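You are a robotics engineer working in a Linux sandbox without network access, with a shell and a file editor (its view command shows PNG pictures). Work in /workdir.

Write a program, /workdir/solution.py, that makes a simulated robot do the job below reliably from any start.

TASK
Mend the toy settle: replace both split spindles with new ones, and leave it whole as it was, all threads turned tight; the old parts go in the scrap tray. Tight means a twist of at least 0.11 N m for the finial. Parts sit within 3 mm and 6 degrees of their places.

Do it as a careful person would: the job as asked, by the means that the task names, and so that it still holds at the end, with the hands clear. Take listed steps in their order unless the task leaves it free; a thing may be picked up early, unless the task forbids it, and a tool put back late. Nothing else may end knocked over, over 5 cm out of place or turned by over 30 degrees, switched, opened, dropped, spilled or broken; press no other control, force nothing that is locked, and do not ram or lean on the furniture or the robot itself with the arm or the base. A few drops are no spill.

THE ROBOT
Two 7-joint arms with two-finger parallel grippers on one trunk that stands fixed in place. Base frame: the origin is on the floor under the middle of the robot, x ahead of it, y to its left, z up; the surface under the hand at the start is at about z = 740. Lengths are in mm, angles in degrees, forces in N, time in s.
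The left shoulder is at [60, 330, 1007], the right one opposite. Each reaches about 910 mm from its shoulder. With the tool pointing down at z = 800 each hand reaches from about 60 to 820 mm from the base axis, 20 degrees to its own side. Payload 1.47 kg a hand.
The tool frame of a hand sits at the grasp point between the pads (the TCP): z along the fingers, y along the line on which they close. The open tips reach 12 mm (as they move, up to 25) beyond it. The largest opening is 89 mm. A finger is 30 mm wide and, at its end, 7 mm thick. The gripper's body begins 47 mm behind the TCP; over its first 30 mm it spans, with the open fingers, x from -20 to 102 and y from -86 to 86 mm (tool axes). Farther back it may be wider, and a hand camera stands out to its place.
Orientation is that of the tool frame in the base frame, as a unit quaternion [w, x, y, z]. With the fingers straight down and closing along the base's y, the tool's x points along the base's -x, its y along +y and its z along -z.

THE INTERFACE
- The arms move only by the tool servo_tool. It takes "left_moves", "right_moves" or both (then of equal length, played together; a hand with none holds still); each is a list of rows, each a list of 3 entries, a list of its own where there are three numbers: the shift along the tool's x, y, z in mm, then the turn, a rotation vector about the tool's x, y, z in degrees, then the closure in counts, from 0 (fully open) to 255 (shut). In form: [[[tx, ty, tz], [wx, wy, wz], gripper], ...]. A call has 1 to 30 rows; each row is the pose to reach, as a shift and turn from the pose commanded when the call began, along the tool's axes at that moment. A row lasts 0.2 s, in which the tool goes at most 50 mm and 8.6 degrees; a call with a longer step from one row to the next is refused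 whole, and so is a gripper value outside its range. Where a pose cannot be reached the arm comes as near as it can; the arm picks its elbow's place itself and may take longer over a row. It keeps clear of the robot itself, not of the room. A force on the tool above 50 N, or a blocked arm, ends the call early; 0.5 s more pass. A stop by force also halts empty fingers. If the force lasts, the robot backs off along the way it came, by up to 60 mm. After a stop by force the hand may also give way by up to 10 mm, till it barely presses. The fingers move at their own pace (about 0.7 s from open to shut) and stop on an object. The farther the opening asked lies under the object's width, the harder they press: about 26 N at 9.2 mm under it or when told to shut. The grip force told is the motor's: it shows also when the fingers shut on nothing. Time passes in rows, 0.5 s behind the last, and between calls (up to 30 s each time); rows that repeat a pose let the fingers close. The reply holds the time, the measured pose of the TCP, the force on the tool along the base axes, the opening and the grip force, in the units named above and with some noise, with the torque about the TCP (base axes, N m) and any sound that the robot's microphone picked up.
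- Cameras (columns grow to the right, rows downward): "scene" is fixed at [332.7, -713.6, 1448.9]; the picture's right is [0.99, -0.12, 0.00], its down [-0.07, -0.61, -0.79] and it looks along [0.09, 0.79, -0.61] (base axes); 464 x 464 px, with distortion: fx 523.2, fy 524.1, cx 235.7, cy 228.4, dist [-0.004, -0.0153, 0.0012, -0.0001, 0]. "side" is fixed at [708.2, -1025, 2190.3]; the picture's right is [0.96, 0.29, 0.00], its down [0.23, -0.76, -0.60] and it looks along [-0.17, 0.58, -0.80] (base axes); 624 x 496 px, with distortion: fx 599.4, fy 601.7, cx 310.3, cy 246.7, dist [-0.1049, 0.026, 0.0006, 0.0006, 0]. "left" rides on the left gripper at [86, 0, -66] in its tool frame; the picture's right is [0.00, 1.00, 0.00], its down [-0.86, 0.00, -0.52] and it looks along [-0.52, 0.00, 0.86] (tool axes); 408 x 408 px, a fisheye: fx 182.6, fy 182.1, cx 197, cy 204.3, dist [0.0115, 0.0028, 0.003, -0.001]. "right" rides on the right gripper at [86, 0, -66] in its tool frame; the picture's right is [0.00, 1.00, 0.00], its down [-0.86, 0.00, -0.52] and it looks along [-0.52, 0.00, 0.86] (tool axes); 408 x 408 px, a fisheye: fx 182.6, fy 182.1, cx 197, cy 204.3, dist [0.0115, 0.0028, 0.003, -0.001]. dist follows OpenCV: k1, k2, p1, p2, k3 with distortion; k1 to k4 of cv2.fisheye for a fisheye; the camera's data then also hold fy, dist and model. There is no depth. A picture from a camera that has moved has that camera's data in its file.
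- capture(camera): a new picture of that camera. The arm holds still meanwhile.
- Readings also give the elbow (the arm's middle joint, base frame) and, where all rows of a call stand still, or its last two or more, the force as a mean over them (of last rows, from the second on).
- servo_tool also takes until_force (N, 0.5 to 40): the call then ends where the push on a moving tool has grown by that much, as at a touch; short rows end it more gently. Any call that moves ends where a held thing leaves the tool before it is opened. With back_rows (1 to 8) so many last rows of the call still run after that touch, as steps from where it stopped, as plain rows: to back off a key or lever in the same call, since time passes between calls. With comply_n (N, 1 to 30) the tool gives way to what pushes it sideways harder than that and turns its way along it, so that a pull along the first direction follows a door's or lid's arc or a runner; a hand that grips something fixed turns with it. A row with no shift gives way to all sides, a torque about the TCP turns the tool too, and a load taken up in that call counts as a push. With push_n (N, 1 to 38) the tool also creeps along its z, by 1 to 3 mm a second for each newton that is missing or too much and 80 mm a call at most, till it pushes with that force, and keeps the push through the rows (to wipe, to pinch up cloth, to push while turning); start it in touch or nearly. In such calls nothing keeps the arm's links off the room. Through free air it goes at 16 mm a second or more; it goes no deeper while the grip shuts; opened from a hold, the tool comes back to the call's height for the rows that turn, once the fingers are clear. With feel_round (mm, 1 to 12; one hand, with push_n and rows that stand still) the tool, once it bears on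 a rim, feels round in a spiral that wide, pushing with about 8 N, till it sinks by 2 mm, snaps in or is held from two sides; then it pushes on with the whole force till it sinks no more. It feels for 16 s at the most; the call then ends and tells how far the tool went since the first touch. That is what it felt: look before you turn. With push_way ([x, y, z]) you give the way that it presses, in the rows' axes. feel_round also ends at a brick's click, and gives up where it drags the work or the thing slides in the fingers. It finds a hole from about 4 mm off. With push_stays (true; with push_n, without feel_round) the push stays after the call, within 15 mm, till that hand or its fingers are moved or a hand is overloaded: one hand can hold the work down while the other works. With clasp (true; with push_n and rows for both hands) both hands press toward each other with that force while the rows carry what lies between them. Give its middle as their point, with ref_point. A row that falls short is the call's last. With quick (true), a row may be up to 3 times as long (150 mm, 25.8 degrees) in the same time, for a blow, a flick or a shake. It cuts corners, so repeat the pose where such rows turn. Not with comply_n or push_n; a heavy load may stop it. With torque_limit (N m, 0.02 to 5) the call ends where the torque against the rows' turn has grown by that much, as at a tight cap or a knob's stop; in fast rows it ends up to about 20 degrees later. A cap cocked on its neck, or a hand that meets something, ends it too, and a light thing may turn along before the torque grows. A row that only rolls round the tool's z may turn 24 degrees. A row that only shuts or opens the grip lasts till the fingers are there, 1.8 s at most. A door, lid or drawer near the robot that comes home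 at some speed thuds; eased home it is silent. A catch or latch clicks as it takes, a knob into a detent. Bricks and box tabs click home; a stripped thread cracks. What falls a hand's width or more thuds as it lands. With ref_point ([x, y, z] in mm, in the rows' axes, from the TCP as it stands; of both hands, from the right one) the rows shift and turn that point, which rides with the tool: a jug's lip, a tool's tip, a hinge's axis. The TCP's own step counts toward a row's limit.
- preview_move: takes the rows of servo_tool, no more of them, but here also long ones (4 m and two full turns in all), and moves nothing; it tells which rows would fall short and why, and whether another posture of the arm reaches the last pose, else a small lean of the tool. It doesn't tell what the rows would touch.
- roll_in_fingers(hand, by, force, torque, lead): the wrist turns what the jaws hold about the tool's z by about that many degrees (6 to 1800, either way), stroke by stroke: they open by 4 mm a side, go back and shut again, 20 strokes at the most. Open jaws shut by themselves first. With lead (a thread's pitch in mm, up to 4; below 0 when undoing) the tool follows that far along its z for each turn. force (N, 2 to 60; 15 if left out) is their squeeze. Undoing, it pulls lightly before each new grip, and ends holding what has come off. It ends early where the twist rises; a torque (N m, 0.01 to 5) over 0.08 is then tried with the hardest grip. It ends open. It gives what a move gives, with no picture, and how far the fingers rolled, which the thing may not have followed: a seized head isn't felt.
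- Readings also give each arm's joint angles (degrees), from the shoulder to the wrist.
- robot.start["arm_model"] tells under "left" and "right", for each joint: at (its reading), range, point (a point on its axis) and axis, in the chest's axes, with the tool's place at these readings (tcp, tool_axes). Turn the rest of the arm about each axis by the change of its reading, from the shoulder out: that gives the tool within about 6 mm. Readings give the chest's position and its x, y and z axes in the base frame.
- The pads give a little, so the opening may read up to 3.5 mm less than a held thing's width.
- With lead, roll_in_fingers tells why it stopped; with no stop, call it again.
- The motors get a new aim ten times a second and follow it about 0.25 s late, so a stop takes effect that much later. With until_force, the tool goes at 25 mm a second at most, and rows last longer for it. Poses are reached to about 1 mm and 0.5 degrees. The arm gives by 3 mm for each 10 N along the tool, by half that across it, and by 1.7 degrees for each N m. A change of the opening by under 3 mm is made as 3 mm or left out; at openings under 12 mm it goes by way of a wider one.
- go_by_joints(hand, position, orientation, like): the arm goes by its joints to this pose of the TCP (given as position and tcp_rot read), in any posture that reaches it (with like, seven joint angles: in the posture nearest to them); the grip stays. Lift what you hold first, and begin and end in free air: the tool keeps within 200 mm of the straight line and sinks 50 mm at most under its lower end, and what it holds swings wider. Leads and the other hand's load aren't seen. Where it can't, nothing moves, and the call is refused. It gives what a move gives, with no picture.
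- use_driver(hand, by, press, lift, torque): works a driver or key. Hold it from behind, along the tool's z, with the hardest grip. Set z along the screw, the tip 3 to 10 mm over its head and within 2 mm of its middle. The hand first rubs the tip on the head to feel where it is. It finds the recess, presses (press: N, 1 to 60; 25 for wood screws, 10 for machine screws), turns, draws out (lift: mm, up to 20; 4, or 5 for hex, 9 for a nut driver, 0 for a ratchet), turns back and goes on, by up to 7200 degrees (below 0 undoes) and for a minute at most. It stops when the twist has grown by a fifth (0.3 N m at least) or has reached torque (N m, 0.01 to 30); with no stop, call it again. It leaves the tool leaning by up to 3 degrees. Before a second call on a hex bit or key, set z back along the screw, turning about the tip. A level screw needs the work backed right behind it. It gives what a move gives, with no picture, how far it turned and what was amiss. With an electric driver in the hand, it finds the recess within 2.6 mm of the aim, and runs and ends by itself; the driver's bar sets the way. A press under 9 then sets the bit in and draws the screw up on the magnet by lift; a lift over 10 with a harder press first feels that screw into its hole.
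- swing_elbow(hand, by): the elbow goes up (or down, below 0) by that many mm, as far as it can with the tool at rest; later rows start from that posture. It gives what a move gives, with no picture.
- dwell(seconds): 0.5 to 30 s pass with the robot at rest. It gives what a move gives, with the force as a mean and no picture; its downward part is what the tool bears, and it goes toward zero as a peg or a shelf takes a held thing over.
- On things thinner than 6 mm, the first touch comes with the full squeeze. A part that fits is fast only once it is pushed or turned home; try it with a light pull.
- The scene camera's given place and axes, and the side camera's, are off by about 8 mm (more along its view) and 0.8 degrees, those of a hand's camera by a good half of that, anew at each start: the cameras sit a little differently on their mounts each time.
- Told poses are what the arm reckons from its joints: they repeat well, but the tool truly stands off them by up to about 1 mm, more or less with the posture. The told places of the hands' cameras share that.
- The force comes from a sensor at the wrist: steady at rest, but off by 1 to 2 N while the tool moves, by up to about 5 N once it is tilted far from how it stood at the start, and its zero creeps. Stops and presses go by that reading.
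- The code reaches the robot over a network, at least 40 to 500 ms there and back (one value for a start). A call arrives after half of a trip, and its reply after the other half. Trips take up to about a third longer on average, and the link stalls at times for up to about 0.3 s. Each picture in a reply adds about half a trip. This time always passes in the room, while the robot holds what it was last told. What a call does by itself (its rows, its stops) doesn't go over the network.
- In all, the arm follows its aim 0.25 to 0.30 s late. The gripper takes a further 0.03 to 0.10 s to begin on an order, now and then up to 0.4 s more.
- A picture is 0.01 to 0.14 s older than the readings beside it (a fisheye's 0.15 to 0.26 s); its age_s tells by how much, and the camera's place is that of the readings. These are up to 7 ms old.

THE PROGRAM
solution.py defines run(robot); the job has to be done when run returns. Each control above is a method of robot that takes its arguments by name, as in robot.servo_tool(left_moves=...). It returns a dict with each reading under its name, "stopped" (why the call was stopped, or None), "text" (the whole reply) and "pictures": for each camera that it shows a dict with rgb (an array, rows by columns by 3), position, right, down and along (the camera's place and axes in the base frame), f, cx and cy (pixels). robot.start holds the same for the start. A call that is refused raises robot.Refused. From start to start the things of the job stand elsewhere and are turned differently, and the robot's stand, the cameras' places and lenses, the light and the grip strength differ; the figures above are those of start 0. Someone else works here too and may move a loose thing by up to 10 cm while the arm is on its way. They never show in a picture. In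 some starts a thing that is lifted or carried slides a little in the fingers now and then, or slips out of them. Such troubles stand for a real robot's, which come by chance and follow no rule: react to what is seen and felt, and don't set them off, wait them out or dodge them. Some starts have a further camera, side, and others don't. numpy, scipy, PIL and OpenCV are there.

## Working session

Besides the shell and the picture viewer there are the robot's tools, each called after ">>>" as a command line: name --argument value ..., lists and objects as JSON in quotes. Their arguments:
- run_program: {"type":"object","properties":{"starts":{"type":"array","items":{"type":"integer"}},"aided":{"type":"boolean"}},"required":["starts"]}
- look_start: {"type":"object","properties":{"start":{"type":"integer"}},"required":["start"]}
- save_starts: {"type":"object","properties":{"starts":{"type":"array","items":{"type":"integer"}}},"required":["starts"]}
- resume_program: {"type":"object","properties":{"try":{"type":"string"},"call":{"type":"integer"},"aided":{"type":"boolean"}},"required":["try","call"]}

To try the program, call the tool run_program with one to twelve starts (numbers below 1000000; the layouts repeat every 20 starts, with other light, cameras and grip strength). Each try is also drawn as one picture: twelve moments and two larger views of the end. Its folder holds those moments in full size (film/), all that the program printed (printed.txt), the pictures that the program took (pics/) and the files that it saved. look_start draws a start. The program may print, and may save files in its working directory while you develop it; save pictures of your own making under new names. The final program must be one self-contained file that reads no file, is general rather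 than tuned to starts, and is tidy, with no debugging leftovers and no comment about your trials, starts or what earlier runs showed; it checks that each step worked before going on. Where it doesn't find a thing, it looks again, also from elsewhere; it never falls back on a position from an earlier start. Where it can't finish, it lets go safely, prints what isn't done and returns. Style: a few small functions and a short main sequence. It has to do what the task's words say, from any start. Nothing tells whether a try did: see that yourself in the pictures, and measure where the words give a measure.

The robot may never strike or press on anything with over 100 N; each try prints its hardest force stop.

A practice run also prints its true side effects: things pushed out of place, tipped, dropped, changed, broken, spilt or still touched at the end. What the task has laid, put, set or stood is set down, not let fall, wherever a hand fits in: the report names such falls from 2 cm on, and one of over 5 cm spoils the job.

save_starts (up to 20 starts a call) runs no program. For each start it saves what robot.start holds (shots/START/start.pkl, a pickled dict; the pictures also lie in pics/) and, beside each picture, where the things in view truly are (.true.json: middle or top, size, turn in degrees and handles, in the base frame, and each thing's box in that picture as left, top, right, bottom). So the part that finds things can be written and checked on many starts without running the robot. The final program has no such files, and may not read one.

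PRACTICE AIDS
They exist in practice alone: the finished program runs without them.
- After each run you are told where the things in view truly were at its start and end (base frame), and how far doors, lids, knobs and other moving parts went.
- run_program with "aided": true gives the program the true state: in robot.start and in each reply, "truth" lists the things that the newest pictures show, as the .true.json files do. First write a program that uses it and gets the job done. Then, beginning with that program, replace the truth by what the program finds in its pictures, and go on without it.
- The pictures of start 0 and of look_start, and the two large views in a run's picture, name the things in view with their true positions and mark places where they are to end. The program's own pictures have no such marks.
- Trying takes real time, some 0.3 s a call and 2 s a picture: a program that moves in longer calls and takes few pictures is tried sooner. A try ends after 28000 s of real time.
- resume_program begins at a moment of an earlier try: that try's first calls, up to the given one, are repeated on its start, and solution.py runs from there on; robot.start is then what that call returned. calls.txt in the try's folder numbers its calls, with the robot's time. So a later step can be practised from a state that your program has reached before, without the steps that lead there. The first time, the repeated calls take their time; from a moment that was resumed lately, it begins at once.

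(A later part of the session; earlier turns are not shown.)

>>> run_program --starts '[2,3]' --aided true

```text
start 2: the program ran to its end; ended at 43 s after 50 calls; force stops 0; side effects: none; picture: runs/010_start2/film.png
truly, at the start (base frame, mm): toy settle seat middle [410.0, 40.0, 841.0], turned -90.0 degrees; cream spindle middle [446.0, 112.0, 867.0], turned -90.0 degrees; cream spindle middle [511.0, 289.0, 805.0], turned -88.0 degrees; cream spindle middle [446.0, 40.0, 867.0], turned -90.0 degrees; cream spindle middle [446.0, 4.0, 867.0], turned -90.0 degrees; cream spindle middle [513.0, 239.0, 805.0], turned -88.0 degrees; crest rail middle [446.0, 40.0, 928.0], turned -90.0 degrees; finial middle [446.0, 148.0, 950.0], turned -90.0 degrees; finial middle [446.0, -68.0, 950.0], turned -90.0 degrees; split spindle middle [446.0, 76.0, 867.0], turned -90.0 degrees; split spindle middle [446.0, -32.0, 867.0], turned -90.0 degrees; scrap top [540.0, -211.0, 745.0], turned -98.0 degrees; stubby wax brush middle [315.0, -300.0, 783.0], turned -90.0 degrees; scrap tray middle [540.0, -211.0, 755.0], turned -98.0 degrees
truly, at the end (base frame, mm): toy settle seat middle [410.0, 40.0, 841.0], turned -90.0 degrees; cream spindle middle [446.0, 112.0, 867.0], turned -90.0 degrees; cream spindle middle [511.0, 289.0, 805.0], turned -88.0 degrees; cream spindle middle [446.0, 40.0, 867.0], turned -90.0 degrees; cream spindle middle [446.0, 4.0, 867.0], turned -90.0 degrees; cream spindle middle [513.0, 239.0, 805.0], turned -88.0 degrees; crest rail middle [446.0, 40.0, 928.0], turned -90.0 degrees; finial middle [446.0, 148.0, 950.0], turned -90.0 degrees; finial middle [446.0, -68.0, 950.0], turned -90.0 degrees; split spindle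 middle [446.0, 76.0, 867.0], turned -90.0 degrees; split spindle middle [446.0, -32.0, 867.0], turned -90.0 degrees; scrap top [540.0, -211.0, 745.0], turned -98.0 degrees; scrap tray middle [540.0, -211.0, 755.0], turned -98.0 degrees; leaflet middle [770.0, 23.0, 873.0], turned -85.0 degrees; spindle block middle [512.0, 264.0, 753.0], turned -88.0 degrees; stubby wax brush middle [315.0, -300.0, 783.0], turned -90.0 degrees
[ 85.7   0.1 -66.2] [-0.  1. -0.] [ 257.1  189.2 1273.6]
   [ 342.8  189.1 1207.4] [ 85.6   0.1 -66.2] [ 85.6   0.  -66.2] [0.  0.1 0. ]
   [ 342.8  189.2 1207.4] [ 85.7   0.  -66.2] [ 85.7   0.  -66.2] [0.  0.1 0. ]
[440, 200, 1100] 30
   [ 440.1  200.1 1100. ] [ 85.45  -0.33 -66.04] [ 85.1   -0.38 -66.4 ] [-0.15 -0.05 -0.2 ]
   [ 439.9  200.  1099.8] [ 85.66   0.06 -66.4 ] [ 85.75   0.11 -66.4 ] [-0.05 -0.05 -0.2 ]
   [ 440.   200.  1099.8] [ 85.75   0.11 -66.4 ] [ 85.75   0.11 -66.4 ] [-0.05 -0.05 -0.2 ]
[446, 100, 1050] 30
   [ 446.1  100.8 1051. ] [ 85.82  -0.26 -65.8 ] [ 85.72  -0.25 -65.8 ] [0.05 0.2  0.5 ]
   [ 446.1  100.6 1051. ] [ 85.91  -0.37 -65.8 ] [ 85.91  -0.37 -65.8 ] [0.05 0.2  0.5 ]
   [ 446.1  100.6 1051. ] [ 85.86  -0.29 -65.8 ] [ 85.86  -0.29 -65.8 ] [0.05 0.2  0.5 ]
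[446, 100, 1050] 120
   [ 445.9  100.  1049.6] [ 86.64  -0.58 -66.35] [ 86.64  -0.58 -66.35] [-0.05  0.   -0.2 ]
   [ 445.9  100.  1049.6] [ 86.64  -0.58 -66.35] [ 86.64  -0.58 -66.35] [-0.05  0.   -0.2 ]
   [ 445.9  100.  1049.6] [ 86.64  -0.58 -66.35] [ 86.64  -0.58 -66.35] [-0.05  0.   -0.2 ]
[446, 0, 1020] 60
   [ 446.6    0.1 1020.9] [ 86.3   -0.52 -65.79] [ 86.13  -0.84 -66.1 ] [ 0.   -0.05  0.05]
   [ 446.3    0.  1020.5] [ 86.06  -0.57 -66.1 ] [ 86.06  -0.57 -66.1 ] [ 0.   -0.05  0.05]
   [ 446.3    0.  1020.5] [ 86.06  -0.57 -66.1 ] [ 86.06  -0.57 -66.1 ] [ 0.   -0.05  0.05]
[ 446.4   -0.1 1016.1] [ 446.4   -0.1 1016.4] [ 446.4   -0.1 1016.4]
[ 446.5   -0.  1012.6] [ 446.6   -0.  1012.8] [ 446.6   -0.  1012.8]
[ 446.6   -0.2 1008.1] [ 446.6   -0.2 1008.2] [ 446.6   -0.2 1008.2]
[ 446.7   -0.4 1004.1] [ 446.7   -0.4 1004.3] [ 446.7   -0.4 1004.2]
[446.7  -0.1 999.5] [446.8  -0.1 999.9] [446.8  -0.1 999.8]

start 3: the program ran to its end; ended at 47 s after 50 calls; force stops 0; side effects: none; picture: runs/010_start3/film.png
truly, at the start (base frame, mm): toy settle seat middle [410.0, 40.0, 841.0], turned -90.0 degrees; cream spindle middle [446.0, 112.0, 867.0], turned -90.0 degrees; cream spindle middle [523.0, 281.0, 805.0], turned -84.0 degrees; cream spindle middle [446.0, 40.0, 867.0], turned -90.0 degrees; cream spindle middle [446.0, 4.0, 867.0], turned -90.0 degrees; cream spindle middle [528.0, 232.0, 805.0], turned -84.0 degrees; crest rail middle [446.0, 40.0, 928.0], turned -90.0 degrees; finial middle [446.0, 148.0, 950.0], turned -90.0 degrees; finial middle [446.0, -68.0, 950.0], turned -90.0 degrees; split spindle middle [446.0, 76.0, 867.0], turned -90.0 degrees; split spindle middle [446.0, -32.0, 867.0], turned -90.0 degrees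; scrap top [575.0, -246.0, 745.0], turned -70.0 degrees; stubby wax brush middle [315.0, -300.0, 783.0], turned -90.0 degrees; spindle block middle [525.0, 256.0, 753.0], turned -84.0 degrees
truly, at the end (base frame, mm): toy settle seat middle [410.0, 40.0, 841.0], turned -90.0 degrees; cream spindle middle [446.0, 112.0, 867.0], turned -90.0 degrees; cream spindle middle [523.0, 281.0, 805.0], turned -84.0 degrees; cream spindle middle [446.0, 40.0, 867.0], turned -90.0 degrees; cream spindle middle [446.0, 4.0, 867.0], turned -90.0 degrees; cream spindle middle [528.0, 232.0, 805.0], turned -84.0 degrees; crest rail middle [446.0, 40.0, 928.0], turned -90.0 degrees; finial middle [446.0, 148.0, 950.0], turned -90.0 degrees; finial middle [446.0, -68.0, 950.0], turned -90.0 degrees; split spindle middle [446.0, 76.0, 867.0], turned -90.0 degrees; split spindle middle [446.0, -32.0, 867.0], turned -90.0 degrees; scrap top [575.0, -246.0, 745.0], turned -70.0 degrees; leaflet middle [765.0, 64.0, 873.0], turned -84.0 degrees; spindle block middle [525.0, 256.0, 753.0], turned -84.0 degrees; scrap tray middle [575.0, -246.0, 755.0], turned -70.0 degrees; stubby wax brush middle [315.0, -300.0, 783.0], turned -90.0 degrees
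[ 87.3  -0.1 -66.5] [0. 1. 0.] [ 277.   144.9 1189.4]
   [ 364.3  145.  1122.9] [ 87.2   0.  -66.5] [ 87.1  -0.1 -66.5] [-0.1  0.1  0. ]
   [ 364.2  145.1 1122.9] [ 87.2  -0.2 -66.5] [ 87.2  -0.2 -66.5] [-0.1  0.1  0. ]
[440, 200, 1100] 30
   [ 439.9  200.4 1100.4] [ 87.13   0.18 -65.73] [ 86.84   0.08 -66.24] [-0.25  0.3  -0.1 ]
   [ 439.7  200.5 1100.1] [ 87.11   0.01 -66.25] [ 87.11   0.01 -66.15] [-0.25  0.3   0.  ]
   [ 439.7  200.5 1100.2] [ 87.11   0.01 -66.15] [ 87.11   0.01 -66.15] [-0.25  0.3   0.  ]
[446, 100, 1050] 30
   [ 445.7   99.3 1050.2] [ 86.86   0.12 -65.69] [ 87.18  -0.56 -65.8 ] [-0.15  0.15 -0.1 ]
   [ 445.7   99.8 1050. ] [ 86.67  -0.28 -66.1 ] [ 86.63  -0.15 -66.15] [-0.15  0.15 -0.1 ]
   [ 445.7   99.8 1050. ] [ 86.63  -0.15 -66.15] [ 86.67  -0.28 -66.1 ] [-0.15  0.15 -0.1 ]
[446, 100, 1050] 120
   [ 446.1  100.  1049.7] [ 85.99   0.78 -66.35] [ 85.99   0.78 -66.35] [ 0.05  0.   -0.15]
   [ 446.1  100.  1049.7] [ 85.99   0.78 -66.35] [ 85.99   0.78 -66.35] [ 0.05  0.   -0.15]
   [ 446.1  100.  1049.7] [ 85.99   0.78 -66.35] [ 85.99   0.78 -66.35] [ 0.05  0.   -0.15]
[446, 0, 1020] 60
   [ 446.1   -0.2 1021.1] [ 87.22   0.21 -65.15] [ 87.21   0.03 -65.81] [-0.15 -0.2  -0.35]
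   [ 445.9   -0.3 1020.2] [ 86.57   0.52 -66.31] [ 86.51   0.63 -66.4 ] [-0.15 -0.2  -0.35]
   [ 445.9   -0.3 1020.2] [ 86.59   0.58 -66.3 ] [ 86.59   0.58 -66.3 ] [-0.15 -0.2  -0.35]
[ 446.    -0.4 1016.9] [ 446.    -0.4 1017.2] [ 446.    -0.4 1017.1]
[ 445.7   -0.3 1012.7] [ 445.7   -0.4 1012.9] [ 445.7   -0.4 1012.9]
[ 445.6   -0.4 1008.6] [ 445.6   -0.4 1008.7] [ 445.6   -0.4 1008.7]
[ 445.8   -0.3 1004.3] [ 445.7   -0.3 1004.6] [ 445.7   -0.3 1004.5]
[ 445.8   -0.3 1000.1] [ 445.9   -0.4 1000.4] [ 445.9   -0.4 1000.4]
```

```bash
cd /workdir/runs; ls -l --time-style=full-iso 01*/log.txt 01*/solution.py; tail -n1 01*/log.txt | cut -c1-80; cat 010*/printed.txt
```

```text
-rw-r--r-- 1 agent agent 13217 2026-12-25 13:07:53.790818943 +0000 010_start2/log.txt
-rw-r--r-- 1 agent agent 10476 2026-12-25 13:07:05.793172800 +0000 010_start2/solution.py
-rw-r--r-- 1 agent agent 13086 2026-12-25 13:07:54.938641393 +0000 010_start3/log.txt
-rw-r--r-- 1 agent agent 10476 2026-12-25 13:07:04.175598726 +0000 010_start3/solution.py
==> 010_start2/log.txt <==
50 dwell {'seconds': 1} t=43.5 rt=47 r [378.5, -100.2, 1133.7] q[0.0, 0.001, 1.0

==> 010_start3/log.txt <==
50 dwell {'seconds': 1} t=46.9 rt=50 r [368.1, -132.6, 1164.0] q[0.0, 0.0, 1.0, 
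[ 85.7   0.1 -66.2] [-0.  1. -0.] [ 257.1  189.2 1273.6]
   [ 342.8  189.1 1207.4] [ 85.6   0.1 -66.2] [ 85.6   0.  -66.2] [0.  0.1 0. ]
   [ 342.8  189.2 1207.4] [ 85.7   0.  -66.2] [ 85.7   0.  -66.2] [0.  0.1 0. ]
[440, 200, 1100] 30
   [ 440.1  200.1 1100. ] [ 85.45  -0.33 -66.04] [ 85.1   -0.38 -66.4 ] [-0.15 -0.05 -0.2 ]
   [ 439.9  200.  1099.8] [ 85.66   0.06 -66.4 ] [ 85.75   0.11 -66.4 ] [-0.05 -0.05 -0.2 ]
   [ 440.   200.  1099.8] [ 85.75   0.11 -66.4 ] [ 85.75   0.11 -66.4 ] [-0.05 -0.05 -0.2 ]
[446, 100, 1050] 30
   [ 446.1  100.8 1051. ] [ 85.82  -0.26 -65.8 ] [ 85.72  -0.25 -65.8 ] [0.05 0.2  0.5 ]
   [ 446.1  100.6 1051. ] [ 85.91  -0.37 -65.8 ] [ 85.91  -0.37 -65.8 ] [0.05 0.2  0.5 ]
   [ 446.1  100.6 1051. ] [ 85.86  -0.29 -65.8 ] [ 85.86  -0.29 -65.8 ] [0.05 0.2  0.5 ]
[446, 100, 1050] 120
   [ 445.9  100.  1049.6] [ 86.64  -0.58 -66.35] [ 86.64  -0.58 -66.35] [-0.05  0.   -0.2 ]
   [ 445.9  100.  1049.6] [ 86.64  -0.58 -66.35] [ 86.64  -0.58 -66.35] [-0.05  0.   -0.2 ]
   [ 445.9  100.  1049.6] [ 86.64  -0.58 -66.35] [ 86.64  -0.58 -66.35] [-0.05  0.   -0.2 ]
[446, 0, 1020] 60
   [ 446.6    0.1 1020.9] [ 86.3   -0.52 -65.79] [ 86.13  -0.84 -66.1 ] [ 0.   -0.05  0.05]
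   [ 446.3    0.  1020.5] [ 86.06  -0.57 -66.1 ] [ 86.06  -0.57 -66.1 ] [ 0.   -0.05  0.05]
   [ 446.3    0.  1020.5] [ 86.06  -0.57 -66.1 ] [ 86.06  -0.57 -66.1 ] [ 0.   -0.05  0.05]
[ 446.4   -0.1 1016.1] [ 446.4   -0.1 1016.4] [ 446.4   -0.1 1016.4]
[ 446.5   -0.  1012.6] [ 446.6   -0.  1012.8] [ 446.6   -0.  1012.8]
[ 446.6   -0.2 1008.1] [ 446.6   -0.2 1008.2] [ 446.6   -0.2 1008.2]
[ 446.7   -0.4 1004.1] [ 446.7   -0.4 1004.3] [ 446.7   -0.4 1004.2]
[446.7  -0.1 999.5] [446.8  -0.1 999.9] [446.8  -0.1 999.8]
[ 87.3  -0.1 -66.5] [0. 1. 0.] [ 277.   144.9 1189.4]
   [ 364.3  145.  1122.9] [ 87.2   0.  -66.5] [ 87.1  -0.1 -66.5] [-0.1  0.1  0. ]
   [ 364.2  145.1 1122.9] [ 87.2  -0.2 -66.5] [ 87.2  -0.2 -66.5] [-0.1  0.1  0. ]
[440, 200, 1100] 30
   [ 439.9  200.4 1100.4] [ 87.13   0.18 -65.73] [ 86.84   0.08 -66.24] [-0.25  0.3  -0.1 ]
   [ 439.7  200.5 1100.1] [ 87.11   0.01 -66.25] [ 87.11   0.01 -66.15] [-0.25  0.3   0.  ]
   [ 439.7  200.5 1100.2] [ 87.11   0.01 -66.15] [ 87.11   0.01 -66.15] [-0.25  0.3   0.  ]
[446, 100, 1050] 30
   [ 445.7   99.3 1050.2] [ 86.86   0.12 -65.69] [ 87.18  -0.56 -65.8 ] [-0.15  0.15 -0.1 ]
   [ 445.7   99.8 1050. ] [ 86.67  -0.28 -66.1 ] [ 86.63  -0.15 -66.15] [-0.15  0.15 -0.1 ]
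   [ 445.7   99.8 1050. ] [ 86.63  -0.15 -66.15] [ 86.67  -0.28 -66.1 ] [-0.15  0.15 -0.1 ]
[446, 100, 1050] 120
   [ 446.1  100.  1049.7] [ 85.99   0.78 -66.35] [ 85.99   0.78 -66.35] [ 0.05  0.   -0.15]
   [ 446.1  100.  1049.7] [ 85.99   0.78 -66.35] [ 85.99   0.78 -66.35] [ 0.05  0.   -0.15]
   [ 446.1  100.  1049.7] [ 85.99   0.78 -66.35] [ 85.99   0.78 -66.35] [ 0.05  0.   -0.15]
[446, 0, 1020] 60
   [ 446.1   -0.2 1021.1] [ 87.22   0.21 -65.15] [ 87.21   0.03 -65.81] [-0.15 -0.2  -0.35]
   [ 445.9   -0.3 1020.2] [ 86.57   0.52 -66.31] [ 86.51   0.63 -66.4 ] [-0.15 -0.2  -0.35]
   [ 445.9   -0.3 1020.2] [ 86.59   0.58 -66.3 ] [ 86.59   0.58 -66.3 ] [-0.15 -0.2  -0.35]
[ 446.    -0.4 1016.9] [ 446.    -0.4 1017.2] [ 446.    -0.4 1017.1]
[ 445.7   -0.3 1012.7] [ 445.7   -0.4 1012.9] [ 445.7   -0.4 1012.9]
[ 445.6   -0.4 1008.6] [ 445.6   -0.4 1008.7] [ 445.6   -0.4 1008.7]
[ 445.8   -0.3 1004.3] [ 445.7   -0.3 1004.6] [ 445.7   -0.3 1004.5]
[ 445.8   -0.3 1000.1] [ 445.9   -0.4 1000.4] [ 445.9   -0.4 1000.4]
```

```bash
cd /workdir; ls -la . dev runs; cat dev/motion.py
```

```text
.:
total 44
drwxr-xr-x  8 agent agent  4096 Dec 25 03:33 .
drwxr-xr-x 22 root  root   4096 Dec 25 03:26 ..
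drwxr-xr-x  2 agent agent  4096 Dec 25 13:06 dev
drwxr-xr-x  2 agent agent  4096 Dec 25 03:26 pics
drwxr-xr-x 12 agent agent  4096 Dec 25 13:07 runs
drwxr-xr-x 22 agent agent  4096 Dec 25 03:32 shots
-rw-r--r--  1 agent agent 10476 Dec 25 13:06 solution.py
drwxr-xr-x  3 agent agent  4096 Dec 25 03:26 start0
drwxr-xr-x  2 agent agent  4096 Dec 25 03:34 v

dev:
total 136
drwxr-xr-x 2 agent agent  4096 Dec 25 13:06 .
drwxr-xr-x 8 agent agent  4096 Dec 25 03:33 ..
-rw-r--r-- 1 agent agent  1581 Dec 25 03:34 cam.py
-rw-r--r-- 1 agent agent  3652 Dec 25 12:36 debug.py
-rw-r--r-- 1 agent agent  1002 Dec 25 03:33 e1.py
-rw-r--r-- 1 agent agent   924 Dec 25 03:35 e2.py
-rw-r--r-- 1 agent agent  1220 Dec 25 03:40 e3.py
-rw-r--r-- 1 agent agent  1596 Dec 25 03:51 e4.py
-rw-r--r-- 1 agent agent  1955 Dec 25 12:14 e5.py
-rw-r--r-- 1 agent agent  7607 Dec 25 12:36 e6.py
-rw-r--r-- 1 agent agent  6669 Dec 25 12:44 e7.py
-rw-r--r-- 1 agent agent   879 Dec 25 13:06 e8.py
-rw-r--r-- 1 agent agent  1865 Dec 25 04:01 kin.py
-rw-r--r-- 1 agent agent  2585 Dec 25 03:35 lib0.py
-rw-r--r-- 1 agent agent  4473 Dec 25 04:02 lib1.py
-rw-r--r-- 1 agent agent   705 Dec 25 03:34 mont.py
-rw-r--r-- 1 agent agent  5945 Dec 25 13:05 motion.py
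-rw-r--r-- 1 agent agent  1289 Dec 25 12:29 st1.py
-rw-r--r-- 1 agent agent   446 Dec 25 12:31 t1.py
-rw-r--r-- 1 agent agent   622 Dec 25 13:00 t2.py
-rw-r--r-- 1 agent agent   873 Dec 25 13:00 t3.py
-rw-r--r-- 1 agent agent  1689 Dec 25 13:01 t4.py
-rw-r--r-- 1 agent agent   996 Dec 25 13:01 t5.py
-rw-r--r-- 1 agent agent  1506 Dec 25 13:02 t6.py
-rw-r--r-- 1 agent agent   705 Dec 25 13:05 t7.py
-rw-r--r-- 1 agent agent   351 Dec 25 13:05 t8.py
-rw-r--r-- 1 agent agent 12272 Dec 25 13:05 vision.py
-rw-r--r-- 1 agent agent  3030 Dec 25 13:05 vt.py

runs:
total 48
drwxr-xr-x 12 agent agent 4096 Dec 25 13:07 .
drwxr-xr-x  8 agent agent 4096 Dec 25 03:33 ..
drwxr-xr-x  4 agent agent 4096 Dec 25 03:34 002_start0
drwxr-xr-x  4 agent agent 4096 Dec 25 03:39 003_start0
drwxr-xr-x  4 agent agent 4096 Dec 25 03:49 004_start0
drwxr-xr-x  4 agent agent 4096 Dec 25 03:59 005_start0
drwxr-xr-x  3 agent agent 4096 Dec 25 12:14 006_start0
drwxr-xr-x  4 agent agent 4096 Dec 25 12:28 007_start0
drwxr-xr-x  4 agent agent 4096 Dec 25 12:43 008_start1
drwxr-xr-x  4 agent agent 4096 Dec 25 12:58 009_start1
drwxr-xr-x  4 agent agent 4096 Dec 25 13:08 010_start2
drwxr-xr-x  4 agent agent 4096 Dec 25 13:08 010_start3
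import numpy as np, cv2
from scipy.ndimage import gaussian_filter1d
from scipy.spatial.transform import Rotation

DOWN = np.diag([-1.0, 1.0, -1.0])
UP = np.array([0.0, 0.0, 1.0])
SHUT = 255


class Trouble(Exception):
    """A step did not work out."""


def vec(*a):
    return np.array(a, float)


def turn(rotvec):
    """Rotation matrix of a rotation vector in degrees."""
    return Rotation.from_rotvec(np.radians(rotvec)).as_matrix()


def turn_of(matrix):
    return np.degrees(Rotation.from_matrix(matrix).as_rotvec())


def heading(matrix):
    return np.degrees(np.arctan2(matrix[1, 0], matrix[0, 0]))


def wrap(angle, period=360.0):
    return (angle + period / 2) % period - period / 2


def compose(outer, inner):
    """Poses are (place, axes)."""
    return outer[0] + outer[1] @ inner[0], outer[1] @ inner[1]


def inverse(pose):
    return -pose[1].T @ pose[0], pose[1].T


def told_frame(picture):
    axes = np.array([picture["right"], picture["down"], picture["along"]], float).T
    return vec(*picture["position"]), Rotation.from_matrix(axes).as_matrix()


def attitude(yaw, pitch=0.0):
    """Fingers down; at yaw 0 the camera is on the robot's side; pitch leans the fingers away from it."""
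    return turn([0, 0, yaw]) @ turn([0, -pitch, 0]) @ DOWN


def lean_and_yaw(matrix):
    axis = np.cross(-UP, matrix[:, 2])
    size = np.linalg.norm(axis)
    lean = axis / (size + 1e-12) * np.degrees(np.arctan2(size, -matrix[2, 2]))
    return lean, heading(turn(-lean) @ matrix @ DOWN)


class Hand:
    """One arm: its readings, its commanded pose and its moves in the base frame."""

    def __init__(self, robot, side):
        self.robot, self.side = robot, side
        self.sign = 1 if side == "left" else -1
        self.shoulder = np.add(robot.start["arm_model"][side]["point"][0], robot.start["chest position"])
        self.reply = robot.start
        self.aim = self.pose()
        self.closure = 0
        self.mount = np.zeros(6)
        self.tool_from_camera = compose(inverse(told_frame(robot.start["pictures"][side])), self.aim)

    def read(self, name):
        return self.reply[f"{self.side}_{name}"]

    def pose(self):
        w, x, y, z = self.read("tcp_rot")
        return vec(*self.read("position")), Rotation.from_quat([x, y, z, w]).as_matrix()

    def yaw(self):
        """The tool's yaw, counted through the wrist's whole range."""
        j = self.read("joint angles")
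        rough = j[6] + 180 - j[0] - j[2] * np.cos(np.radians(j[1])) + j[4] * np.cos(np.radians(j[5]))
        return self.sign * rough + wrap(lean_and_yaw(self.aim[1])[1] - self.sign * rough)

    def bearing(self, point):
        return np.degrees(np.arctan2(point[1] - self.shoulder[1], point[0] - self.shoulder[0]))

    def servo(self, rows, **options):
        """Plays rows of (shift, turn[, closure]); returns why it stopped, or None."""
        rows = [[[float(v) for v in r[0]], [float(v) for v in r[1]], int(r[2] if len(r) > 2 else self.closure)]
                for r in rows]
        self.reply = self.robot.servo_tool(**{f"{self.side}_moves": rows}, **options)
        self.closure = rows[-1][2]
        place, axes = self.aim
        place, axes = place + axes @ rows[-1][0], axes @ turn(rows[-1][1])
        now, now_axes = self.pose()
        miss = turn_of(axes.T @ now_axes)
        if self.reply["stopped"] or "push_n" in options or np.linalg.norm(now - place) > 3 or np.linalg.norm(miss) > 2:
            self.aim = now, now_axes
        else:
            self.aim = (place + now) / 2, axes @ turn(miss / 2)
        return self.reply["stopped"]

    def command(self, name, **arguments):
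        self.reply = getattr(self.robot, name)(hand=self.side, **arguments)
        self.aim = self.pose()
        return self.reply["stopped"]

    def roll(self, angle):
        count = int(np.ceil(abs(angle) / 23.5))
        return self.servo([((0, 0, 0), (0, 0, angle * i / count)) for i in range(1, count + 1)])

    def rows_to(self, place, axes, step):
        start, start_axes = self.aim
        shift, change = start_axes.T @ (place - start), turn_of(start_axes.T @ axes)
        count = int(np.ceil(max(np.linalg.norm(shift) / step, np.linalg.norm(change) / 8, 1)))
        count = min(count, 30)
        return [(shift * i / count, change * i / count) for i in range(1, count + 1)]

    def go(self, place, axes=None, step=45, within=3.0):
        """Goes straight to a pose, rolling the way that the wrist's range allows, and checks the arrival."""
        place = vec(*place)
        axes = self.aim[1] if axes is None else axes
        bearing = self.bearing(place)
        spin = bearing + self.sign * (self.sign * (lean_and_yaw(axes)[1] - bearing) % 360) - self.yaw()
        stopped = self.roll(-spin) if abs(spin) > 25 else None
        for attempt in range(4):
            stopped = stopped or self.servo(self.rows_to(place, axes, step))
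            if stopped:
                raise Trouble(f"the {self.side} hand was stopped on its way: {stopped}")
            now, now_axes = self.pose()
            miss, skew = np.linalg.norm(now - place), np.linalg.norm(turn_of(now_axes.T @ axes))
            if miss < within and skew < max(within * 0.7, 0.45):
                return
        if miss > 3 or skew > 2:
            raise Trouble(f"the {self.side} hand did not reach {np.round(place)}")

    def shift(self, by, **options):
        self.go(self.aim[0] + by, **options)

    def touch(self, by, force=3.0, step=2.0):
        """Moves by this much at most; True if it met something."""
        return bool(self.servo(self.rows_to(self.aim[0] + by, self.aim[1], step), until_force=force))

    def open(self, width):
        self.servo([((0, 0, 0), (0, 0, 0), closure_for(width))])

    def shut(self):
        self.servo([((0, 0, 0), (0, 0, 0), SHUT)] * 2)
        return self.read("gripper_width")


def closure_for(width):
    return int(np.clip(round((88.9 - width) / 0.3486), 0, SHUT))
```

```bash
cd /workdir; cat dev/vision.py; cat dev/debug.py
```

```text
# ---------------------------------------------------------------- shapes

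class Prism:
    """An upright block with rounded corners (front radius, back radius); top may be a function of y."""

    def __init__(self, paint, depth, length, radii, bottom, top, at=(0, 0, 0)):
        self.paint, self.at, self.bottom = paint, vec(*at), bottom
        ring = []
        for quarter, (sx, sy) in enumerate(((1, 1), (-1, 1), (-1, -1), (1, -1))):
            radius = radii[sx > 0]
            for angle in np.radians(quarter * 90 + np.linspace(0, 90, 7)):
                ring.append((sx * (depth / 2 - radius) + radius * np.cos(angle),
                             sy * (length / 2 - radius) + radius * np.sin(angle)))
        ring = np.array(ring + ring[:1])
        run = np.r_[0, np.cumsum(np.linalg.norm(np.diff(ring, axis=0), axis=1))]
        marks = np.arange(1, run[-1] - 1, 2.0)

        def rim(s):
            x, y = np.interp(s, run, ring[:, 0]), np.interp(s, run, ring[:, 1])
            return np.c_[x, y, top(y) if callable(top) else np.full(len(s), top)]

        self.rim, self.along = rim(marks), unit(rim(marks + 0.3) - rim(marks - 0.3))

    def outline(self, eye):
        """Silhouette points and their outward normals, as seen from an eye above."""
        points, along = self.rim.copy(), self.along.copy()
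        facing = np.sum(np.cross(along, UP) * (eye - points), axis=1) > 0
        points[facing, 2], along[facing, 2] = self.bottom, 0
        return points, unit(np.cross(along, eye - points))


class Lathe:
    """A turned part, from its profile of (height, radius)."""

    def __init__(self, paint, profile, at=(0, 0, 0)):
        self.paint, self.at = paint, vec(*at)
        self.profile = np.array(profile, float)
        run = np.r_[0, np.cumsum(np.linalg.norm(np.diff(self.profile, axis=0), axis=1))]
        marks = np.arange(0, run[-1], 0.02)
        z, r = (gaussian_filter1d(np.interp(marks, run, self.profile[:, i]), 15) for i in (0, 1))
        self.z, self.r, self.slope = z, r, unit(np.c_[np.gradient(z), -np.gradient(r)])

    def outline(self, eye):
        away, towards = np.hypot(eye[0], eye[1]) + 1e-6, np.arctan2(eye[1], eye[0])
        cosine = (self.slope[:, 0] * self.r - self.slope[:, 1] * (eye[2] - self.z)) / (self.slope[:, 0] * away + 1e-9)
        keep = np.flatnonzero(np.abs(cosine) < 1)
        if len(keep) == 0:
            return np.zeros((0, 3)), np.zeros((0, 3))
        side = np.arccos(cosine[keep])
        run = np.r_[0, np.cumsum(np.hypot(np.diff(self.z[keep]), np.diff(side) * self.r[keep][1:]))]
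        picks = np.unique(run.astype(int), return_index=True)[1]
        keep, angle = np.tile(keep[picks], 2), np.r_[towards + side[picks], towards - side[picks]]
        radial = np.c_[np.cos(angle), np.sin(angle), 0 * angle]
        points = radial * self.r[keep, None] + UP * self.z[keep, None]
        normals = radial * self.slope[keep, :1] + UP * self.slope[keep, 1:]
        ray = points[:, None] + unit(eye - points)[:, None] * np.linspace(-90, 90, 121)[:, None]
        body = np.interp(ray[..., 2], self.profile[:, 0], self.profile[:, 1], left=0, right=0)
        clear = np.all(np.hypot(ray[..., 0], ray[..., 1]) > body - 0.3, axis=1)
        return points[clear], normals[clear]


def unit(a):
    return a / (np.linalg.norm(a, axis=-1, keepdims=True) + 1e-12)


def rail_top(y):
    return 26 + 7 * (1 + np.cos(np.pi * np.clip(y / 95, -1, 1)))


TABLE = 740.0
SEAT_TOP, RAIL_FOOT, FINIAL_FOOT, STUD_TOP = 88.0, 168.0, 194.0, 203.0
BACK, POST, HOLES = 36.0, 108.0, (-72.0, -36.0, 0.0, 36.0, 72.0)
TENON, SPINDLE_LENGTH = 15.0, 109.0
SEAT = [Prism("green", 110, 250, (20, 6), 68, SEAT_TOP)]
RAIL = [Prism("green", 24, 250, (0.1, 0.1), 0, rail_top)]
SETTLE = SEAT + [Prism("green", 24, 250, (0.1, 0.1), 0, rail_top, at=(BACK, 0, RAIL_FOOT))]
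BLOCK = [Prism("wood", 55.2, 109.2, (3, 3), 0.5, 25.6)]
TRAY = [Prism("red", 159.4, 99.4, (7, 7), 0, 30)]
HALF_SPINDLE = [(0, 0), (0.01, 1.5), (5, 4), (15, 4), (15.01, 7.2), (17, 7.2), (21, 5), (24.5, 7.3), (28, 5.5), (40, 6.9), (48, 7.4)]
SPINDLE = [Lathe("bare", HALF_SPINDLE + [(54.5, 7.45)] + [(SPINDLE_LENGTH - z, r) for z, r in HALF_SPINDLE[::-1]])]
FINIAL = [Lathe("bare", [(0, 0), (0.01, 11.2), (3, 11.2), (6, 7.5), (9, 7.5), (13, 12.5), (24, 12.5), (31.99, 3), (32, 0)])]


# ---------------------------------------------------------------- pictures

class View:
    """One picture of a hand's camera, with its colours told relative to the table's."""

    def __init__(self, hand, picture):
        self.hand, self.picture = hand, picture
        self.tool = compose(told_frame(picture), hand.tool_from_camera)
        rgb = picture["rgb"].astype(np.float32)
        self.rgb = rgb / table_colour(rgb)
        smooth = cv2.GaussianBlur(self.rgb, (0, 0), 0.7) + 0.02
        red, blue = np.log(smooth[..., 0] / smooth[..., 1]), np.log(smooth[..., 2] / smooth[..., 1])
        light = smooth.mean(axis=2)
        self.paints = {name: mask.astype(np.float32) for name, mask in {
            "green": (red < -0.2) & (blue < -0.04) & (blue > 1.3 * red) & (light > 0.12),
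            "red": (red > 0.55) & (blue > -0.3) & (light > 0.1),
            "wood": (red > 0.11) & (red < 0.5) & (blue < -0.2) & (blue > -0.7) & (light > 0.3),
            "brown": (red > 0.22) & (blue < -0.12) & (light > 0.1) & (light < 0.62),
            "cream": (red > -0.17) & (red < 0.16) & (blue > -0.4) & (light > 0.36),
            "dark": light < 0.12}.items()}
        self.paints["bare"] = 1 - self.paints["green"]

    def frame(self):
        return compose(told_frame(self.picture), (self.hand.mount[:3], turn(self.hand.mount[3:])))

    def pixels(self, points):
        p, (eye, axes) = self.picture, self.frame()
        x, y, z = np.moveaxis((points - eye) @ axes, -1, 0)
        radius = np.hypot(x, y) + 1e-9
        angle = np.arctan2(radius, z)
        scale = angle * np.polyval([*p["dist"][3::-1], 1], angle ** 2) / radius
        scale = np.where(angle < np.radians(62), scale, 1e6)
        return (p["cx"] + p["f"] * x * scale).astype(np.float32), (p["cy"] + p["fy"] * y * scale).astype(np.float32)

    def sample(self, image, points):
        """The image's values at a 2-d array of points in the room; NaN outside the picture."""
        return cv2.remap(image, *self.pixels(points), cv2.INTER_LINEAR, borderValue=(np.nan,) * 3)

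    def edges(self, paint, points, normals, reach):
        """For each silhouette point: how many pixels outward the paint's edge lies, and how clear it is."""
        steps = np.arange(-reach - 2, reach + 2.1, 0.5)
        pixel = np.linalg.norm(points - self.frame()[0], axis=1) / self.picture["f"]
        lines = points[:, None] + (normals * pixel[:, None])[:, None] * steps[:, None]
        rgb, painted = self.sample(self.rgb, lines), self.sample(self.paints[paint], lines)
        seen = ~np.isnan(painted).any(axis=1)
        rgb, painted = gaussian_filter1d(np.nan_to_num(rgb), 1.2, axis=1), np.nan_to_num(painted)
        slope = rgb[:, 5:-3] - rgb[:, 3:-5]
        level = slope.mean(axis=2)
        strength = np.sqrt(level ** 2 + 6 * np.sum((slope - level[..., None]) ** 2, axis=2))
        fitting = painted[:, :-8] * (1 - painted[:, 8:]) * seen[:, None]
        peak = np.zeros_like(strength)
        peak[:, 1:-1] = (strength[:, 1:-1] >= strength[:, :-2]) & (strength[:, 1:-1] > strength[:, 2:])
        score = peak * fitting * np.minimum(strength / 0.08, 1) * (1 - 0.3 * np.abs(steps[4:-4]) / reach)
        rows, best = np.arange(len(points)), np.clip(score.argmax(axis=1), 1, score.shape[1] - 2)
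        before, at, after = (strength[rows, best + i] for i in (-1, 0, 1))
        offset = steps[4:-4][best] + 0.25 * np.clip((before - after) / (before - 2 * at + after - 1e-9), -1, 1)
        return offset, score[rows, best] > 0.4, seen


def table_colour(rgb):
    """The commonest bright and nearly grey colour in the upper part of a hand's picture."""
    pixels = cv2.blur(rgb, (3, 3))[:280:3, ::3].reshape(-1, 3) + 1
    tint = np.log(pixels[:, [0, 2]] / pixels[:, 1:2])
    chosen = (pixels[:, 1] > 70) & (pixels.max(axis=1) < 252) & (np.abs(tint - (0.05, -0.13)).max(axis=1) < 0.2)
    if chosen.sum() < 100:
        return vec(200, 190, 165).astype(np.float32)
    for width in (0.1, 0.05):
        chosen &= np.abs(tint - np.median(tint[chosen], axis=0)).max(axis=1) < width
    light = np.percentile(pixels[chosen, 1], 70)
    red, blue = np.exp(np.median(tint[chosen], axis=0))
    return (light * vec(red, 1, blue)).astype(np.float32)


def equations(view, shape, pose, reach):
    """Edge offsets in pixels, and how a move of the body or of the camera would change the silhouette."""
    (place, axes), (eye, camera) = pose, view.frame()
    rows, count = [], 0
    for part in shape:
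        points, normals = part.outline(axes.T @ (eye - place) - part.at)
        if len(points) == 0:
            continue
        points = points + part.at
        room, outward = place + points @ axes.T, normals @ axes.T
        offset, found, seen = view.edges(part.paint, room, outward, reach)
        gain = view.picture["f"] / np.linalg.norm(room - eye, axis=1, keepdims=True)
        ray, across = (room - eye) @ camera, outward @ camera
        rows.append(np.c_[offset, gain * normals, gain * np.radians(np.cross(points, normals)),
                          -gain * across, gain * np.radians(np.cross(across, ray))][found])
        count += seen.sum()
    return (np.vstack(rows) if rows else np.zeros((0, 13))), count


def fit(shape, pose, views, slack, reaches=(7, 5, 3, 2, 2), calibrate=False):
    """Lays a shape's silhouette on the pictures' edges.

    slack is the expected error of the pose: shifts and turns along the body's axes, 0 for what is known.
    Returns the pose and the share of the silhouette that the pictures bear out.
    """
    moved = np.zeros(6)
    hand = views[0].hand
    spread = np.r_[slack, vec(4, 4, 4, 0.5, 0.5, 0.5) * calibrate] + 1e-6
    for reach in reaches:
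        found = [equations(view, shape, pose, reach) for view in views]
        rows = np.vstack([f[0] for f in found])
        if len(rows) < 8:
            return pose, 0.0
        offset, slopes, left = rows[:, 0], rows[:, 1:] * spread, rows[:, 0]
        prior = np.r_[moved, hand.mount * calibrate] / spread
        for scale in reach * vec(1, 0.6, 0.4, 0.25, 0.2):
            weighted = slopes.T / (1 + (left / scale) ** 2) ** 2
            change = np.linalg.solve(weighted @ slopes + np.eye(12), weighted @ offset - prior)
            left = offset - slopes @ change
        change *= spread
        moved += change[:6]
        hand.mount = hand.mount + change[6:]
        pose = pose[0] + pose[1] @ change[:3], pose[1] @ turn(change[3:6])
    borne = np.abs(left) < 0.8
    directions = unit(rows[borne, 1:4])[:, :2]
    if np.linalg.eigvalsh(directions.T @ directions)[0] < 3:
        return pose, 0.0
    return pose, borne.sum() / sum(f[1] for f in found)


def candidates(view, paint, height, size, around, span, yaws, count=4):
    """Poses on the table where a rectangle of this paint, size and height shows in the picture."""
    cell = 3.0
    grid = np.arange(-span - max(size) / 2 - 15, span + max(size) / 2 + 15, cell)
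    x, y = np.meshgrid(around[0] + grid, around[1] + grid, indexing="ij")
    plan = np.nan_to_num(view.sample(view.paints[paint], np.dstack([x, y, 0 * x + TABLE + height])))
    half = int((np.hypot(*size) / 2 + 15) / cell)
    u, v = np.mgrid[-half:half + 1, -half:half + 1] * cell
    scores = []
    for yaw in yaws:
        local = np.dstack([u, v, 0 * u]) @ turn([0, 0, yaw])
        beyond = np.max(np.abs(local[..., :2]) - np.divide(size, 2), axis=2)
        inside, ring = beyond < -1, (beyond > 3) & (beyond < 15)
        scores.append(cv2.filter2D(plan, -1, inside / inside.sum() - 0.7 * ring / ring.sum(),
                                   borderType=cv2.BORDER_CONSTANT))
    best, which = np.max(scores, axis=0), np.argmax(scores, axis=0)
    poses = []
    for _ in range(count):
        i = np.unravel_index(best.argmax(), best.shape)
        if best[i] < 0.3:
            break
        poses.append((vec(x[i], y[i], TABLE), turn([0, 0, yaws[which[i]]])))
        best[np.hypot(x - x[i], y - y[i]) < 25] = 0
    return poses

import time as _time, pickle as _pickle
class Guard:
    """development wrapper: watchdog, log, saved pictures"""
    def __init__(s,robot,calls=500,secs=1200):
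        s._r=robot; s._n=0; s._t0=_time.time(); s._calls=calls; s._secs=secs; s.Refused=robot.Refused; s.k=0; s.tag=''
        s.start=dict(robot.start)
        if 'left_position' not in s.start: s.start.update(robot.dwell(seconds=0.5))
        if 'arm_model' not in s.start: s.start['arm_model']={'left':{'point':[[60,330,0]]},'right':{'point':[[60,-330,0]]}}
        s.last=s.start; s.log=open('log.txt','w')
    def __getattr__(s,name):
        f=getattr(s._r,name)
        def call(**k):
            s._n+=1
            if s._n>s._calls or _time.time()-s._t0>s._secs: raise SystemExit('watchdog')
            rep=f(**k)
            if name=='capture':
                _pickle.dump({'pic':rep['pictures'][k['camera']],'cam':k['camera'],'truth':rep.get('truth'),'read':{a:b for a,b in s.last.items() if a!='pictures'}},open(f'snap_{s.k:03d}_{s.tag}.pkl','wb'))
                s.log.write(f'{s._n} capture {k["camera"]} snap_{s.k:03d}_{s.tag}\n'); s.k+=1; s.truth=rep.get('truth')
            elif 'left_position' in rep:
                s.last=rep
                for h in ('left','right'):
                    if h+'_moves' in k or k.get('hand')==h or name=='dwell':
                        extra=' | '.join(l for l in rep['text'].split('\n') if not any(l.startswith(x) for x in('left_','right_','chest','t:','left joints allow','right joints allow')))
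                        opts={a:b for a,b in k.items() if not a.endswith('_moves') and a!='hand'}
                        s.log.write(f"{s._n} {name[:5]} {opts or ''} t={rep['t']} rt={_time.time()-s._t0:.0f} {h[0]} {rep[h+'_position']} q{rep[h+'_tcp_rot']} F{rep[h+'_ft_force']} T{rep[h+'_ft_torque']} w{rep[h+'_gripper_width']}/{rep[h+'_finger_force']} el{rep[h+'_elbow']} J{rep[h+'_joint angles']} {extra}\n")
            if rep.get('truth'):
                s.truth=rep['truth']
                line='; '.join('%s %s %s %s'%(t['name'][:6],[int(c) for c in t['centre']],int(t['yaw']),t['tilt']) for t in rep['truth'] if 'centre' in t and t['name'] in ALL+('spindle block','scrap tray'))
                items=set(line.split('; ')); new=items-getattr(s,'_seen',set()); s._seen=items
                if new: s.log.write('      T '+'; '.join(sorted(new))+'\n')
            s.log.flush()
            return rep
        return call
def snap(robot,cam,tag):
    _time.sleep(0.3); robot.tag=tag; return robot.capture(camera=cam)
def tr(rep,name): return [t for t in rep['truth'] if t['name']==name]
def ptruth(rep,*names):
    print('   ','; '.join('%s %s %s %s'%(t['name'][:8],t['centre'],t['yaw'],t['tilt']) for t in rep['truth'] if t['name'] in names))
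ALL=('finial','toy settle seat','crest rail','split spindle','cream spindle')
def settle_true(rep):
    P=np.array([t['centre'][:2] for t in rep['truth'] if 'spindle' in t['name'] and abs(t['centre'][2]-867)<2])
    s=tr(rep,'toy settle seat')[0]; yaw=s['yaw']+90
    B=turn([0,0,yaw]); c=np.array(s['centre'][:2]+[0])+B@[36,0,0]
    k=np.round((P-c[:2])@B[:2,1]/36)*36
    c[:2]=np.mean(np.vstack([P-k[:,None]*B[:2,1],c[:2]]),0)
    return c,yaw,B
def show(h,tag=''):
    print(tag,'t',h.reply['t'],h.read('position'),'F',h.read('ft_force'),'T',h.read('ft_torque'),'w',h.read('gripper_width'),h.read('finger_force'),'el',h.read('elbow'),'J',h.read('joint angles'),(h.reply['stopped'] or '')[:60])
def hands(robot):
    L,R=Hand(robot,'left'),Hand(robot,'right')
    for h in (L,R): h.closure=255 if h.read('finger_force')>5 else closure_for(h.read('gripper_width'))
    return L,R
```

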